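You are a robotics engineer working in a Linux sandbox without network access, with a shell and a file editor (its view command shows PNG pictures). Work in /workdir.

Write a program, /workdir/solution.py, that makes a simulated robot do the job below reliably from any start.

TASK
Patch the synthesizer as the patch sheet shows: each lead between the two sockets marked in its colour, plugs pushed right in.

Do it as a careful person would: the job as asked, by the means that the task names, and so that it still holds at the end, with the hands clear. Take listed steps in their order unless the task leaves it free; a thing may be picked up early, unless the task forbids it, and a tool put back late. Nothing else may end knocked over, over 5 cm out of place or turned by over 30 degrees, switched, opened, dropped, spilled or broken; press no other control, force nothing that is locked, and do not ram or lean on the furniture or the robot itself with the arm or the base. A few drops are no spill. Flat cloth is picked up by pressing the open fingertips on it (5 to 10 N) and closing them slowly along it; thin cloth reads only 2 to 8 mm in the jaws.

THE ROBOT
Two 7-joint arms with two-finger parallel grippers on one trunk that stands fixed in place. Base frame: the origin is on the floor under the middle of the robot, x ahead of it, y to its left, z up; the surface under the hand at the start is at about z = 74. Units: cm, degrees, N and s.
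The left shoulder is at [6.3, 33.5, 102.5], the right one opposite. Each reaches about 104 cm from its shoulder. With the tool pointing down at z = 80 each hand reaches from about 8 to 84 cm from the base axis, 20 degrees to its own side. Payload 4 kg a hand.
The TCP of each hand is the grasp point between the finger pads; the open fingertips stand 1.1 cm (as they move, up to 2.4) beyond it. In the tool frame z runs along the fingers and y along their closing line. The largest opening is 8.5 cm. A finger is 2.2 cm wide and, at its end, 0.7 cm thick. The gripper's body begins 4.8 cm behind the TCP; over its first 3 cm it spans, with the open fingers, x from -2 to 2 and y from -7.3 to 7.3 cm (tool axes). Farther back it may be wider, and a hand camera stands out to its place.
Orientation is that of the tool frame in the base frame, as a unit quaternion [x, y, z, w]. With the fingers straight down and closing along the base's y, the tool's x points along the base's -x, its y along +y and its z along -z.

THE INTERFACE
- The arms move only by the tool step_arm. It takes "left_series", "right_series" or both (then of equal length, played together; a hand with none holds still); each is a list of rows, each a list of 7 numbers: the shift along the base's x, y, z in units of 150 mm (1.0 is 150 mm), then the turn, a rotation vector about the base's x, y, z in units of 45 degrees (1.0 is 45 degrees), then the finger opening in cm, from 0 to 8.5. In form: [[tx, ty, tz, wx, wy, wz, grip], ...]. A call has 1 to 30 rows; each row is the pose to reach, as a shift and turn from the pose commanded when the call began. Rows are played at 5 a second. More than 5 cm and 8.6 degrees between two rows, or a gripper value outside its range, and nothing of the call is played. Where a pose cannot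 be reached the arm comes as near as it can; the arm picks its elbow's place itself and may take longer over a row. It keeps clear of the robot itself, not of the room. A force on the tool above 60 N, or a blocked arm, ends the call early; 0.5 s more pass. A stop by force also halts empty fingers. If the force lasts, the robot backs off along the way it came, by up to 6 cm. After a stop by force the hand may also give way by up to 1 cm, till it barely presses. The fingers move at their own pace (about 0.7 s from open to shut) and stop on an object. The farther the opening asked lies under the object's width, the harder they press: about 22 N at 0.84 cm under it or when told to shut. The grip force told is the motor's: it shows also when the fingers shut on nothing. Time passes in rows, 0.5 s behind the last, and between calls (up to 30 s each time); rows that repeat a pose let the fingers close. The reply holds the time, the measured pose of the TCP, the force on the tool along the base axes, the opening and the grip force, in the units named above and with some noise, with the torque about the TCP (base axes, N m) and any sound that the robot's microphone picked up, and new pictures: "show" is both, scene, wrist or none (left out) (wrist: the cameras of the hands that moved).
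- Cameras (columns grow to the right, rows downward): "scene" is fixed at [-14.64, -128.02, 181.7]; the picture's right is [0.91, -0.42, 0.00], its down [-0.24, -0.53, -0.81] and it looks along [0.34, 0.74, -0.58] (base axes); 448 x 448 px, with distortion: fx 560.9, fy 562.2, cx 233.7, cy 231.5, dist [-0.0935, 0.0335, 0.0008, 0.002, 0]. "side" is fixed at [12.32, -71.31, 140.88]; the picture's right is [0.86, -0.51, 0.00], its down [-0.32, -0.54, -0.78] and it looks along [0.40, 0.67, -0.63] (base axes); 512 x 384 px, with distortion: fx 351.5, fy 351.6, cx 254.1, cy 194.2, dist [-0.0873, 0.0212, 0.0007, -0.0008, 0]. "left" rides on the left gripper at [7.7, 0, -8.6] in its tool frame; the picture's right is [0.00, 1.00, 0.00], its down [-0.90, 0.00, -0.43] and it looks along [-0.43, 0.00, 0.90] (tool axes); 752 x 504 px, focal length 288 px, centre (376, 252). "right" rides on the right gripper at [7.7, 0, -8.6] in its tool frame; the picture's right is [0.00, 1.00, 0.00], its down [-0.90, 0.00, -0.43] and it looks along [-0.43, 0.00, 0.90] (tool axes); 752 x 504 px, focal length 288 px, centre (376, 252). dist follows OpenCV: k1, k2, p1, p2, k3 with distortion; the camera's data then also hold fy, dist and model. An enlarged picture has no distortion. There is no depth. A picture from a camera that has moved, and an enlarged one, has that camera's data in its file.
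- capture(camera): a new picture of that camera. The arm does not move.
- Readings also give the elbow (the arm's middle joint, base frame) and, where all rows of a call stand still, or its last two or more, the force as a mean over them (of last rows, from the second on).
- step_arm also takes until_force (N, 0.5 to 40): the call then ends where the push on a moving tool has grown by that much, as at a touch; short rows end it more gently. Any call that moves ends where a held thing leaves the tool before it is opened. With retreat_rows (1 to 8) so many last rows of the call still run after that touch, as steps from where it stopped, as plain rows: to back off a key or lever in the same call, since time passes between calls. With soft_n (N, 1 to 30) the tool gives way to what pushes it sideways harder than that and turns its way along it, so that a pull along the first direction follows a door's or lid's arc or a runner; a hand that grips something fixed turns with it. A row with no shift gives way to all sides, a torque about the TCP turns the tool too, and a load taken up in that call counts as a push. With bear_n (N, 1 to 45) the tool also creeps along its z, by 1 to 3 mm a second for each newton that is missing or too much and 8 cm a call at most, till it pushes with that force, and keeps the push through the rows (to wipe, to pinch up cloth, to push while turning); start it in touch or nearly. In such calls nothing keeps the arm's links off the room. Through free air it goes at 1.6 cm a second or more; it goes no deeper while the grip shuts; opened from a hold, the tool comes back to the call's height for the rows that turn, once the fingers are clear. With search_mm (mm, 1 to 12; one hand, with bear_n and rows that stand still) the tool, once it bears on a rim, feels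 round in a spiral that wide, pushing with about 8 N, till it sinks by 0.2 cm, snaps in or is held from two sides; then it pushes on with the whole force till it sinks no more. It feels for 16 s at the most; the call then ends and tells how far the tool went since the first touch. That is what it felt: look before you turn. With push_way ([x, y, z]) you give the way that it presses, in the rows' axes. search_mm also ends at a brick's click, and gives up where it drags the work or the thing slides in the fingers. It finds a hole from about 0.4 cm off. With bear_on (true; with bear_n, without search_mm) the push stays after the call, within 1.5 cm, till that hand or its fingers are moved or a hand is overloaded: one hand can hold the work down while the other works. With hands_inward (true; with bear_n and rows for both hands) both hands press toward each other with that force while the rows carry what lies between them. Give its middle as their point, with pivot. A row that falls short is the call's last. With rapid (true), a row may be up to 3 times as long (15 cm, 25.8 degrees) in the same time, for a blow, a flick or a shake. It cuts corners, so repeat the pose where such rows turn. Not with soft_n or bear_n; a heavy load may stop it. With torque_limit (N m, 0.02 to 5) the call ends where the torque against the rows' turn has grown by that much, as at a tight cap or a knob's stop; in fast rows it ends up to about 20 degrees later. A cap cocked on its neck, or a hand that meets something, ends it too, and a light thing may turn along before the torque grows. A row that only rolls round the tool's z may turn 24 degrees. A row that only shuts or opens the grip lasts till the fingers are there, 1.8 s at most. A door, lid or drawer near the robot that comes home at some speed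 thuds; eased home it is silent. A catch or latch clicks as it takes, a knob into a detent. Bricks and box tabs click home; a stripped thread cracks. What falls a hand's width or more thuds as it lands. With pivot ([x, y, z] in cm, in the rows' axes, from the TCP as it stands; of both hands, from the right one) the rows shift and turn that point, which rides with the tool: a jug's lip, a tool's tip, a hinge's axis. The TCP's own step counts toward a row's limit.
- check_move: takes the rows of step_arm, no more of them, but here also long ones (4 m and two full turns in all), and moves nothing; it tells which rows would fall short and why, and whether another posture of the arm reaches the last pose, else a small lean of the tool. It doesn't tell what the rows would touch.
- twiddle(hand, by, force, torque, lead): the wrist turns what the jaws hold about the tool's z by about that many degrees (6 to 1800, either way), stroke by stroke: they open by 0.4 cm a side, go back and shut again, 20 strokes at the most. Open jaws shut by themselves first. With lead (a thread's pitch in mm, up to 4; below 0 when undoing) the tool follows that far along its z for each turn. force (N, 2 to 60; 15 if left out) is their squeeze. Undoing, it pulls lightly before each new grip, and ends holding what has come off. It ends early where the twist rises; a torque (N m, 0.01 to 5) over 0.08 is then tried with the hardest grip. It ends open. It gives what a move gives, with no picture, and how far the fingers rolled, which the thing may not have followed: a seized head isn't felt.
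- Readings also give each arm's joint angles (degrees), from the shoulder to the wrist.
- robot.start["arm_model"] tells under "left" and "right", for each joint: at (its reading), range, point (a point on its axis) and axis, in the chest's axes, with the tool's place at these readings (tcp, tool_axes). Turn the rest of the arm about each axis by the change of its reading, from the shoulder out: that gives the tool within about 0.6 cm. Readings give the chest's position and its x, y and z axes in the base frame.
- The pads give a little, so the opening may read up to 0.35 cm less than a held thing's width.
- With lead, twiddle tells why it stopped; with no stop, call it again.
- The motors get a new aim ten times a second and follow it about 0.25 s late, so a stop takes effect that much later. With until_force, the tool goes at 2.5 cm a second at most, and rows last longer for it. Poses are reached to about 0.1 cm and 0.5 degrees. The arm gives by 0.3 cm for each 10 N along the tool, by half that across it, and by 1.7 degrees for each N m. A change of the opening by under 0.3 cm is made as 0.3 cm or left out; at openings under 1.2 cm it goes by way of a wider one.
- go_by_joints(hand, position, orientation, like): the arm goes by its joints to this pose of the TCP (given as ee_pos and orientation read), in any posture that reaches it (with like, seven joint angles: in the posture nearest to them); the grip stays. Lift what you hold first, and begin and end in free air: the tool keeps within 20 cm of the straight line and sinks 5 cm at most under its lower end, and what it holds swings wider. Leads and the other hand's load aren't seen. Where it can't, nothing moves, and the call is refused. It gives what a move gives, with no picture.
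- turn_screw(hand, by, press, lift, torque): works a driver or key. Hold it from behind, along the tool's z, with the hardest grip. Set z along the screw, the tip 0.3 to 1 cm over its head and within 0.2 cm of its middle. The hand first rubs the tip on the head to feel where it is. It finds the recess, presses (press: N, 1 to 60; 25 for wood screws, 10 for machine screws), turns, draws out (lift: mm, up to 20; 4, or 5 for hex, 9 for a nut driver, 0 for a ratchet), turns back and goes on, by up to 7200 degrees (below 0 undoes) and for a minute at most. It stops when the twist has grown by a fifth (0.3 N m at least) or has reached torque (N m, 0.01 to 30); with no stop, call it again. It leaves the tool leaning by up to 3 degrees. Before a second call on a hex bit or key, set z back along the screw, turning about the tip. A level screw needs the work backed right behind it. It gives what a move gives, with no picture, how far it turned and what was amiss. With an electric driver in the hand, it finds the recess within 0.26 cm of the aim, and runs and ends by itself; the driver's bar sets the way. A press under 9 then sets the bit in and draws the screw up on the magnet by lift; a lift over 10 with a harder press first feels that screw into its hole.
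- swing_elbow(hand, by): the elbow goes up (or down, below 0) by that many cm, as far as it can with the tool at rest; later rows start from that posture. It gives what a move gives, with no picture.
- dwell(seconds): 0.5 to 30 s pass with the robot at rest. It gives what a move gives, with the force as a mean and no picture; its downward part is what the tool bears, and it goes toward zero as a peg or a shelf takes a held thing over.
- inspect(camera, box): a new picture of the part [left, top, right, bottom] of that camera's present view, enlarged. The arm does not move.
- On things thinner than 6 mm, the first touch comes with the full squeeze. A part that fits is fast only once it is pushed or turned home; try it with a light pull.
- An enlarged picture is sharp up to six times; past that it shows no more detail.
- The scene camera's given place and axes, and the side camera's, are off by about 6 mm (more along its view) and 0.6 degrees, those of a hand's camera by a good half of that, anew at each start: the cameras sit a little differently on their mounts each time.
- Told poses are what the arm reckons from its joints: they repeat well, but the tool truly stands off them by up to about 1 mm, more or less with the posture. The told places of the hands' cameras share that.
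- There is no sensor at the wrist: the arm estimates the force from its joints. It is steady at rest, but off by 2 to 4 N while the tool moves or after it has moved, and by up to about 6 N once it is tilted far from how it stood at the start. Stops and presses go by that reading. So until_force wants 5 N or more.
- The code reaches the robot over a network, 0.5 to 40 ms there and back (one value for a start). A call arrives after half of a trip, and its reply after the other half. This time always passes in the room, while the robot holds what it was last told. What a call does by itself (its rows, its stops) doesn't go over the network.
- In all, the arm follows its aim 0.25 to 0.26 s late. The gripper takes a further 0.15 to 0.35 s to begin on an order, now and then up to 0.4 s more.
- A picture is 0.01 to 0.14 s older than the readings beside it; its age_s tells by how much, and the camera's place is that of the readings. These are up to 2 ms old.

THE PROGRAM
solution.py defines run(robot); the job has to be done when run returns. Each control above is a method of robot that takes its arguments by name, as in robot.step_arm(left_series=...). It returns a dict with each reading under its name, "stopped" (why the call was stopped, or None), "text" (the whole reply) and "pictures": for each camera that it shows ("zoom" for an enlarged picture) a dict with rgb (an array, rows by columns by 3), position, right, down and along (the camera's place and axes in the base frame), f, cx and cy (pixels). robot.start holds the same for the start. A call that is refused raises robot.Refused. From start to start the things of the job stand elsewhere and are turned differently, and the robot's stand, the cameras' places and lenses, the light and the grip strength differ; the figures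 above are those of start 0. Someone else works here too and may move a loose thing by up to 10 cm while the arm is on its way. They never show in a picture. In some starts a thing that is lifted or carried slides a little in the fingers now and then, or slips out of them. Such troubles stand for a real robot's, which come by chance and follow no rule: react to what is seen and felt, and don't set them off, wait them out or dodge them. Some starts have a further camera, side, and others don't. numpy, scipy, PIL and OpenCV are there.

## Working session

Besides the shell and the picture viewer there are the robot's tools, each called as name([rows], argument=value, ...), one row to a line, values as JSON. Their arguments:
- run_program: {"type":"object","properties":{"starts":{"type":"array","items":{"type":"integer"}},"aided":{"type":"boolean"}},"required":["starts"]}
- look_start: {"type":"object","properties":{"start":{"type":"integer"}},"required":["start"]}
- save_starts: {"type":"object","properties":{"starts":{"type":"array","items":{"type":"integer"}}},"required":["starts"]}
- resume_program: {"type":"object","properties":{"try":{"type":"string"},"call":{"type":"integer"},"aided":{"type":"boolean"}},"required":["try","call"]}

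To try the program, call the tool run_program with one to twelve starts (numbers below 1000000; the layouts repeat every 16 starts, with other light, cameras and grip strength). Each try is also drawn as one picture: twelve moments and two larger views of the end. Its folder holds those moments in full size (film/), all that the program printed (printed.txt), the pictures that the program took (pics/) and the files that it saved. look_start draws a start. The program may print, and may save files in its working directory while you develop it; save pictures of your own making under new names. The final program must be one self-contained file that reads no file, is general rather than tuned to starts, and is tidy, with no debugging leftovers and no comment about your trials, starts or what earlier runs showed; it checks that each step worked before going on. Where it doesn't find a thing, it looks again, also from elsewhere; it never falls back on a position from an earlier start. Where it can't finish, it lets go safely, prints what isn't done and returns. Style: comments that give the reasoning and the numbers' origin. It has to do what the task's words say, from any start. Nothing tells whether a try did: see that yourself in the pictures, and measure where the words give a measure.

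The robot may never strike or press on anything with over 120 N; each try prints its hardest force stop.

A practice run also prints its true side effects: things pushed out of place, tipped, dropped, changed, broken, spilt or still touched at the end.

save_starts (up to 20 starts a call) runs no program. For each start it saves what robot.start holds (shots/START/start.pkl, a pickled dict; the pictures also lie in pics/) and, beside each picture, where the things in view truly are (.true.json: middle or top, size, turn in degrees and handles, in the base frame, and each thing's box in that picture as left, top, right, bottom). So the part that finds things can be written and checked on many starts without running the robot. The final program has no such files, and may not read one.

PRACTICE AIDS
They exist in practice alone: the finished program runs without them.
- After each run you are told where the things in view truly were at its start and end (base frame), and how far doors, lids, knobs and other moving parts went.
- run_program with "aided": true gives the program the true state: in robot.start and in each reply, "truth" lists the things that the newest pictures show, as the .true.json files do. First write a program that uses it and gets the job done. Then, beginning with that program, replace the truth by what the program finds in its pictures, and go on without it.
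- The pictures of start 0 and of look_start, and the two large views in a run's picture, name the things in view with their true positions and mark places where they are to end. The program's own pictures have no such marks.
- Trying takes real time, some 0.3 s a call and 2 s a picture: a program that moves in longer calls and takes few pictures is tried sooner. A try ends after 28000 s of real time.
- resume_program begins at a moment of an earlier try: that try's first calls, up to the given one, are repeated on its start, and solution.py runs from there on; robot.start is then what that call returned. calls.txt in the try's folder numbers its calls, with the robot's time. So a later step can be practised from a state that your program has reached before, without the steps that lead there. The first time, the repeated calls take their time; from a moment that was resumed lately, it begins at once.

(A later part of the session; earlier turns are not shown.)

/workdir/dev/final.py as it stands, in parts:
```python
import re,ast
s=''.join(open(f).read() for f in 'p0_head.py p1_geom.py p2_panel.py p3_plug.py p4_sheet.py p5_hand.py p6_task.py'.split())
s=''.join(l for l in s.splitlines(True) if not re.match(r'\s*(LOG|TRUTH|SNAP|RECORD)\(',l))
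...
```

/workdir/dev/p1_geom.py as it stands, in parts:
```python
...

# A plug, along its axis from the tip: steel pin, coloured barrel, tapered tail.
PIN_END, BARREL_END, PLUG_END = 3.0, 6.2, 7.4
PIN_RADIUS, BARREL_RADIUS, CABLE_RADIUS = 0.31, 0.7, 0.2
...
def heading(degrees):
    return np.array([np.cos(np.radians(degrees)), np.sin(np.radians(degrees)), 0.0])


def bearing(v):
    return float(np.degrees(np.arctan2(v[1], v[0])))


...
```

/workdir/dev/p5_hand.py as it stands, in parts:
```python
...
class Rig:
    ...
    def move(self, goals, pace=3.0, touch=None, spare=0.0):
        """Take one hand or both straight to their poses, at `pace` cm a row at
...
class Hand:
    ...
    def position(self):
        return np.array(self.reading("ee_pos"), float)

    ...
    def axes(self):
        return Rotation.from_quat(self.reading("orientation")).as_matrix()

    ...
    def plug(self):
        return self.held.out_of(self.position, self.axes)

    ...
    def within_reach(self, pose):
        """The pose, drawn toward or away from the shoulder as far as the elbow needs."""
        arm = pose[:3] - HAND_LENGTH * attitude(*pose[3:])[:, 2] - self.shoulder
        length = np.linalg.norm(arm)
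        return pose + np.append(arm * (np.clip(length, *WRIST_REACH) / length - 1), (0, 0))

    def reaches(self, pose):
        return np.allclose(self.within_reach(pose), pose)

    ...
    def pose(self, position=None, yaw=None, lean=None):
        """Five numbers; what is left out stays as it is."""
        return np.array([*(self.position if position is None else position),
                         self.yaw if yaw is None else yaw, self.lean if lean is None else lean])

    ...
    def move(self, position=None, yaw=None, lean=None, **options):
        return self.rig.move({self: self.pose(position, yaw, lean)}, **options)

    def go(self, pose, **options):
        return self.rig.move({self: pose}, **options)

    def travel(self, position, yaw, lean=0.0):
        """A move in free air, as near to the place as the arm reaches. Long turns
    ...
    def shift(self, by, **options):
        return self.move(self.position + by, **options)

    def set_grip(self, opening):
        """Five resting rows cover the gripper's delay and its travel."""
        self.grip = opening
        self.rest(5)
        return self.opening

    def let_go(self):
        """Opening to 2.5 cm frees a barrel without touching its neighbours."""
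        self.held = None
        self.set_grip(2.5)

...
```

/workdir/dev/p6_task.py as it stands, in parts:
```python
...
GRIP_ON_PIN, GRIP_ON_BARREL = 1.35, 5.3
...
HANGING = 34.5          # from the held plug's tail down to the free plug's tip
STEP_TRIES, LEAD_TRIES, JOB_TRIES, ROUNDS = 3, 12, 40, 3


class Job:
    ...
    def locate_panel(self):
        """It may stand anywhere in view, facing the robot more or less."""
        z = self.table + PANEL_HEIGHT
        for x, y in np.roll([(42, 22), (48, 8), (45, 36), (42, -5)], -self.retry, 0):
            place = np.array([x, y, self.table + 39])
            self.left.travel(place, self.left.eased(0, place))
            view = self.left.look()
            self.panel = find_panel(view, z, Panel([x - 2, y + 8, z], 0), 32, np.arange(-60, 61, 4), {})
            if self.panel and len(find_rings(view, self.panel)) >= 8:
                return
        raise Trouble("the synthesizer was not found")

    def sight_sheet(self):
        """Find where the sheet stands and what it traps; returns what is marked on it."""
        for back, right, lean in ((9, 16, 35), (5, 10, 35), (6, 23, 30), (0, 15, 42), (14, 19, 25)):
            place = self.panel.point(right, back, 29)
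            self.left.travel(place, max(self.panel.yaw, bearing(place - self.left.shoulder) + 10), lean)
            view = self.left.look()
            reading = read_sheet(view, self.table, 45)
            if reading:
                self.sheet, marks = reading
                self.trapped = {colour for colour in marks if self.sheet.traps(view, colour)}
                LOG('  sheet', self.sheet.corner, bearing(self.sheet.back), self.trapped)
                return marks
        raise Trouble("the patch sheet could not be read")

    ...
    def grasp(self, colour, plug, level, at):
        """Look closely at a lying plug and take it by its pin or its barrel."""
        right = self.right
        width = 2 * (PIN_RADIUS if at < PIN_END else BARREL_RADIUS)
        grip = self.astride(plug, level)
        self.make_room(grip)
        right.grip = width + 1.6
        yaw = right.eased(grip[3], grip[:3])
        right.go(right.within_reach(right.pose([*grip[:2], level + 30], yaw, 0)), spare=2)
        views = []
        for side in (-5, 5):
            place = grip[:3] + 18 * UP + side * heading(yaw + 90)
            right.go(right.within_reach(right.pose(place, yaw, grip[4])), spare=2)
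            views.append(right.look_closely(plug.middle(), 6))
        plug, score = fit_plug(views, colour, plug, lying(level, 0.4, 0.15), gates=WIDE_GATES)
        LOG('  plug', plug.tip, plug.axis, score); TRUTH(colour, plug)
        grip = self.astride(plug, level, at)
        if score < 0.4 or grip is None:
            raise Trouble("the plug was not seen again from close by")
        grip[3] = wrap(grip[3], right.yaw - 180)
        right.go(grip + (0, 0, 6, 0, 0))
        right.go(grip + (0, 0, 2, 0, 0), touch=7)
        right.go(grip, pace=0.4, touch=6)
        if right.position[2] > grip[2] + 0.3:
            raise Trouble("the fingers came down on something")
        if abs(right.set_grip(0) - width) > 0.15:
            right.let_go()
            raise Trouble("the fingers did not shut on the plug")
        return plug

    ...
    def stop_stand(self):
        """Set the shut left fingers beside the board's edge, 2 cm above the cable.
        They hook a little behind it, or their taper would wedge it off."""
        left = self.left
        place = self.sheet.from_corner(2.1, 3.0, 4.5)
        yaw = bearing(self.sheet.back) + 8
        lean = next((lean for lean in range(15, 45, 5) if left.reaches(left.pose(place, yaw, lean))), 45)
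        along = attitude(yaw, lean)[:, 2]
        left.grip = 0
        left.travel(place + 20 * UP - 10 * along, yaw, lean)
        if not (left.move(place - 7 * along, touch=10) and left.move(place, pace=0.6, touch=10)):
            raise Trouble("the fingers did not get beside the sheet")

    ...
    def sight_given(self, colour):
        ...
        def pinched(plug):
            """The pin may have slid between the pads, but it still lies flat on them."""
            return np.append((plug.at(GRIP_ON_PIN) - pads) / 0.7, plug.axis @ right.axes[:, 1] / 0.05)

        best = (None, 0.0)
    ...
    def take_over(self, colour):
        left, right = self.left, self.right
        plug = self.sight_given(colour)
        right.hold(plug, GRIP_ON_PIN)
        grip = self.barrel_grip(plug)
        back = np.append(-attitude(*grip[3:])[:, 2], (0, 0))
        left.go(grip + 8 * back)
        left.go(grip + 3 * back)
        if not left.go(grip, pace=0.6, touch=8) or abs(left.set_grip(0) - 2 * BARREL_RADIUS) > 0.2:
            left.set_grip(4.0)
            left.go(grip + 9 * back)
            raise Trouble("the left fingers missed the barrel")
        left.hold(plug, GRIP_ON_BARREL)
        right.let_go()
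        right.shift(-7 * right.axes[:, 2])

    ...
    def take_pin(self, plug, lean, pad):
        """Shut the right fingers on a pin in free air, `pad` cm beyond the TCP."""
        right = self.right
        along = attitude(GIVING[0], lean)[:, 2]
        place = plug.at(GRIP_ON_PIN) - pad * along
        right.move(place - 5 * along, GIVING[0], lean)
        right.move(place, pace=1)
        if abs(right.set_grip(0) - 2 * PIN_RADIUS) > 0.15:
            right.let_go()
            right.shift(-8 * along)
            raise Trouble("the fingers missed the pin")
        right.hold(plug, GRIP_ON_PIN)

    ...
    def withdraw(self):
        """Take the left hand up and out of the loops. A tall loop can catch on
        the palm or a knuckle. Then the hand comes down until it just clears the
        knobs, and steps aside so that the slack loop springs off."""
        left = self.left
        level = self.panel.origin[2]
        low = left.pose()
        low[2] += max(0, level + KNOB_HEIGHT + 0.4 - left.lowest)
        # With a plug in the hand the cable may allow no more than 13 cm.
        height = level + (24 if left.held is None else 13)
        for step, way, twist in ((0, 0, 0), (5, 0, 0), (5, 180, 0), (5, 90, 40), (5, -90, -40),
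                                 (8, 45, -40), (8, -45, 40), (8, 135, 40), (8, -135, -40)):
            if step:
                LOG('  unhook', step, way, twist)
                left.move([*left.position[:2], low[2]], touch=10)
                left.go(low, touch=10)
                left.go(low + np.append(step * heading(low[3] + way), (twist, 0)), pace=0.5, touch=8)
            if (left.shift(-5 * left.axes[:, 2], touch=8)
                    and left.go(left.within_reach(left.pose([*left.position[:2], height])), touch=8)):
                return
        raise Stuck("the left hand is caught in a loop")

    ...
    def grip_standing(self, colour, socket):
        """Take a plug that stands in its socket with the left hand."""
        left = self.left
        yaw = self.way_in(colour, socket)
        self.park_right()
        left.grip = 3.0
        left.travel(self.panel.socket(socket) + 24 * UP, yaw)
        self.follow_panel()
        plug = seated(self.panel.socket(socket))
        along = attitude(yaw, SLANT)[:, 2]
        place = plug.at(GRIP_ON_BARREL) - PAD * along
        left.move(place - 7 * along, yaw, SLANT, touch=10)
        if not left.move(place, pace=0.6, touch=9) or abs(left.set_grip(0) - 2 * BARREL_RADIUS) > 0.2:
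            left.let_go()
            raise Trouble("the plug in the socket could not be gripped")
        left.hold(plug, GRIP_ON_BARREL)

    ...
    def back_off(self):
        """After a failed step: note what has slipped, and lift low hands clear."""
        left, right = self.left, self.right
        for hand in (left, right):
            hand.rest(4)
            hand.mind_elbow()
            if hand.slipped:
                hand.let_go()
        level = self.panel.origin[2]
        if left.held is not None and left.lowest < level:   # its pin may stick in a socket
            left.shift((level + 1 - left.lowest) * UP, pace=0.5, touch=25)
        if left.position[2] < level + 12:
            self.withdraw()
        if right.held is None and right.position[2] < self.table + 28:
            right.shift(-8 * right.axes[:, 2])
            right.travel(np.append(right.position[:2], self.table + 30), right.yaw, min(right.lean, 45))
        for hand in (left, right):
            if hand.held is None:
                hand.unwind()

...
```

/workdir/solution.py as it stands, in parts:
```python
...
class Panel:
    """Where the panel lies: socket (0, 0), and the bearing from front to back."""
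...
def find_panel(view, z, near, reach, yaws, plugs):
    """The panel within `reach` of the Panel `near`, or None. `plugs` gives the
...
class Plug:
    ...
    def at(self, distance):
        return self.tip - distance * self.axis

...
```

```bash
cd /workdir/dev; cat > e9.py <<'EOF'
def sub(f,a,b):
    s=open(f).read(); assert s.count(a)==1,(f,a,s.count(a)); open(f,'w').write(s.replace(a,b))
sub('p1_geom.py','''# A plug, along its axis from the tip: steel pin, coloured barrel, tapered tail.
PIN_END, BARREL_END, PLUG_END = 3.0, 6.2, 7.4''','''# A plug, along its axis from the tip: a steel pin, then the coloured barrel and tail.
PIN_END, PLUG_END = 3.0, 7.4''')
f='p6_task.py'
sub(f,'''            self.panel = find_panel(view, z, Panel([x - 2, y + 8, z], 0), 32, np.arange(-60, 61, 4), {})
''','''            below = Panel([x - 2, y + 8, z], 0)
            self.panel = find_panel(view, z, below, 32, np.arange(-60, 61, 4), {})
''')
sub(f,'''            self.left.travel(place, max(self.panel.yaw, bearing(place - self.left.shoulder) + 10), lean)
''','''            stop = bearing(place - self.left.shoulder)      # of the wrist
            self.left.travel(place, max(self.panel.yaw, stop + 10), lean)
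''')
sub(f,'''        lean = next((lean for lean in range(15, 45, 5) if left.reaches(left.pose(place, yaw, lean))), 45)
''','''        leans = [lean for lean in range(15, 45, 5) if left.reaches(left.pose(place, yaw, lean))]
        lean = min(leans, default=45)
''')
sub(f,'''            return np.append((plug.at(GRIP_ON_PIN) - pads) / 0.7, plug.axis @ right.axes[:, 1] / 0.05)
''','''            slid = plug.at(GRIP_ON_PIN) - pads
            return np.append(slid / 0.7, plug.axis @ right.axes[:, 1] / 0.05)
''')
sub(f,'''                left.go(low + np.append(step * heading(low[3] + way), (twist, 0)), pace=0.5, touch=8)
            if (left.shift(-5 * left.axes[:, 2], touch=8)
                    and left.go(left.within_reach(left.pose([*left.position[:2], height])), touch=8)):
                return
''','''                aside = np.append(step * heading(low[3] + way), (twist, 0))
                left.go(low + aside, pace=0.5, touch=8)
            if left.shift(-5 * left.axes[:, 2], touch=8):
                if left.go(left.within_reach(left.pose([*left.position[:2], height])), touch=8):
                    return
''')
sub(f,'''        if not left.move(place, pace=0.6, touch=9) or abs(left.set_grip(0) - 2 * BARREL_RADIUS) > 0.2:
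''','''        if not (left.move(place, pace=0.6, touch=9) and left.shuts_on(BARREL_RADIUS)):
''')
sub(f,'''        if not left.go(grip, pace=0.6, touch=8) or abs(left.set_grip(0) - 2 * BARREL_RADIUS) > 0.2:
''','''        if not (left.go(grip, pace=0.6, touch=8) and left.shuts_on(BARREL_RADIUS)):
''')
sub(f,'''        if abs(right.set_grip(0) - 2 * PIN_RADIUS) > 0.15:
''','''        if not right.shuts_on(PIN_RADIUS):
''')
sub(f,'''        if abs(right.set_grip(0) - width) > 0.15:
''','''        if not right.shuts_on(radius):
''')
sub(f,'''        width = 2 * (PIN_RADIUS if at < PIN_END else BARREL_RADIUS)
''','''        radius = PIN_RADIUS if at < PIN_END else BARREL_RADIUS
''')
sub(f,'''        right.grip = width + 1.6
''','''        right.grip = 2 * radius + 1.6       # narrow enough to pass the plug beside it
''')
sub('p5_hand.py','''    def let_go(self):''','''    def shuts_on(self, radius):
        """Shut the fingers; whether they stopped at this part's width. A cable reads
        0.2 cm less than a pin, and the pads give by 0.15 cm under a barrel."""
        return abs(self.set_grip(0) - 2 * radius) < (0.15 if radius == PIN_RADIUS else 0.2)

    def let_go(self):''')
sub(f,'''            right.travel(np.append(right.position[:2], self.table + 30), right.yaw, min(right.lean, 45))
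''','''            above = np.append(right.position[:2], self.table + 30)
            right.travel(above, right.yaw, min(right.lean, 45))
''')
sub(f,'''STEP_TRIES, LEAD_TRIES, JOB_TRIES, ROUNDS = 3, 12, 40, 3
''','''# Failures allowed to a step before the grip is changed, to a lead before the
# next one gets its turn, and to the whole job; and rounds over all the leads.
STEP_TRIES, LEAD_TRIES, JOB_TRIES, ROUNDS = 3, 12, 40, 3
''')
EOF
python3 e9.py; python3 final.py; python3 -m py_compile ../solution.py; grep -n -i "start\b\|trial\|run \|earlier\|test" ../solution.py | cut -c1-140
```

```text
1903 lines
279:        trial = Panel([x[0], x[1], z], x[2])
280:        gaps = np.array([trial.socket(socket) for socket in rings]) - seen
309:    start = np.concatenate([np.zeros(6), panel.origin, [panel.yaw]])
314:        trial = Panel(x[6:9], x[9])
315:        gaps = [View(picture, x[:6]).project([trial.socket(s) for s in rings])
319:        return np.concatenate([np.concatenate(gaps).ravel() / 1.5, (x - start) / spread])
321:    fit = least_squares(misfit, start)
338:WIDE_GATES = (1.0, 0.5, 0.25, 0.12)     # for a fit that may start 1 cm off
711:        self.readings = robot.start
761:            reply = self.play({hand: hand.rows_to(start + np.outer(part, way))
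762:                               for hand, (start, way) in ways.items()}, **options)
767:            for hand, (start, way) in ways.items():
772:            for hand, (start, way) in ways.items():
773:                gap = hand.pose() - start - part[-1] * way
1003:        self.trapped = set()    # the colours whose cables run in under the sheet
1311:        start = hand.position
1312:        height = self.table + HANGING + (14 if self.panel.outside(start) < 5 else 6)
1313:        if start[2] > height - 2:
1316:        top = np.array([np.clip(start[0], 40, 48) + x, start[1] + y, height])
1319:            way = start - hand.position
1357:                start = guess.turned(pads, turn(right.axes[:, 1], sag))
1358:                best = max(best, fit_plug(views, colour, start, pinched, gates=WIDE_GATES),
```

```bash
cd /workdir/dev; sed -i 's/\btrial\b/placed/g' p2_panel.py; python3 - <<'EOF'
def sub(f,a,b):
    s=open(f).read(); assert s.count(a)==1,(f,a,s.count(a)); open(f,'w').write(s.replace(a,b))
sub('p5_hand.py','''whether they stopped at this part's width. A cable reads
        0.2 cm less than a pin, and the pads give by 0.15 cm under a barrel."""''','''whether they stopped at this part's width. The pads
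        give by up to 0.1 cm, and a cable is only 0.2 cm thinner than a pin."""''')
EOF
python3 final.py; python3 -m py_compile ../solution.py; cp ../solution.py final_a.py; cat > chk.py <<'EOF'
import sys,glob,re
for pre in sys.argv[1:]:
    for run in sorted(glob.glob('/workdir/runs/%s*'%pre)):
        print(run.split('/')[-1], ' | '.join(l.strip() for l in open(run+'/printed.txt'))[:900])
EOF
```

```text
1903 lines
```

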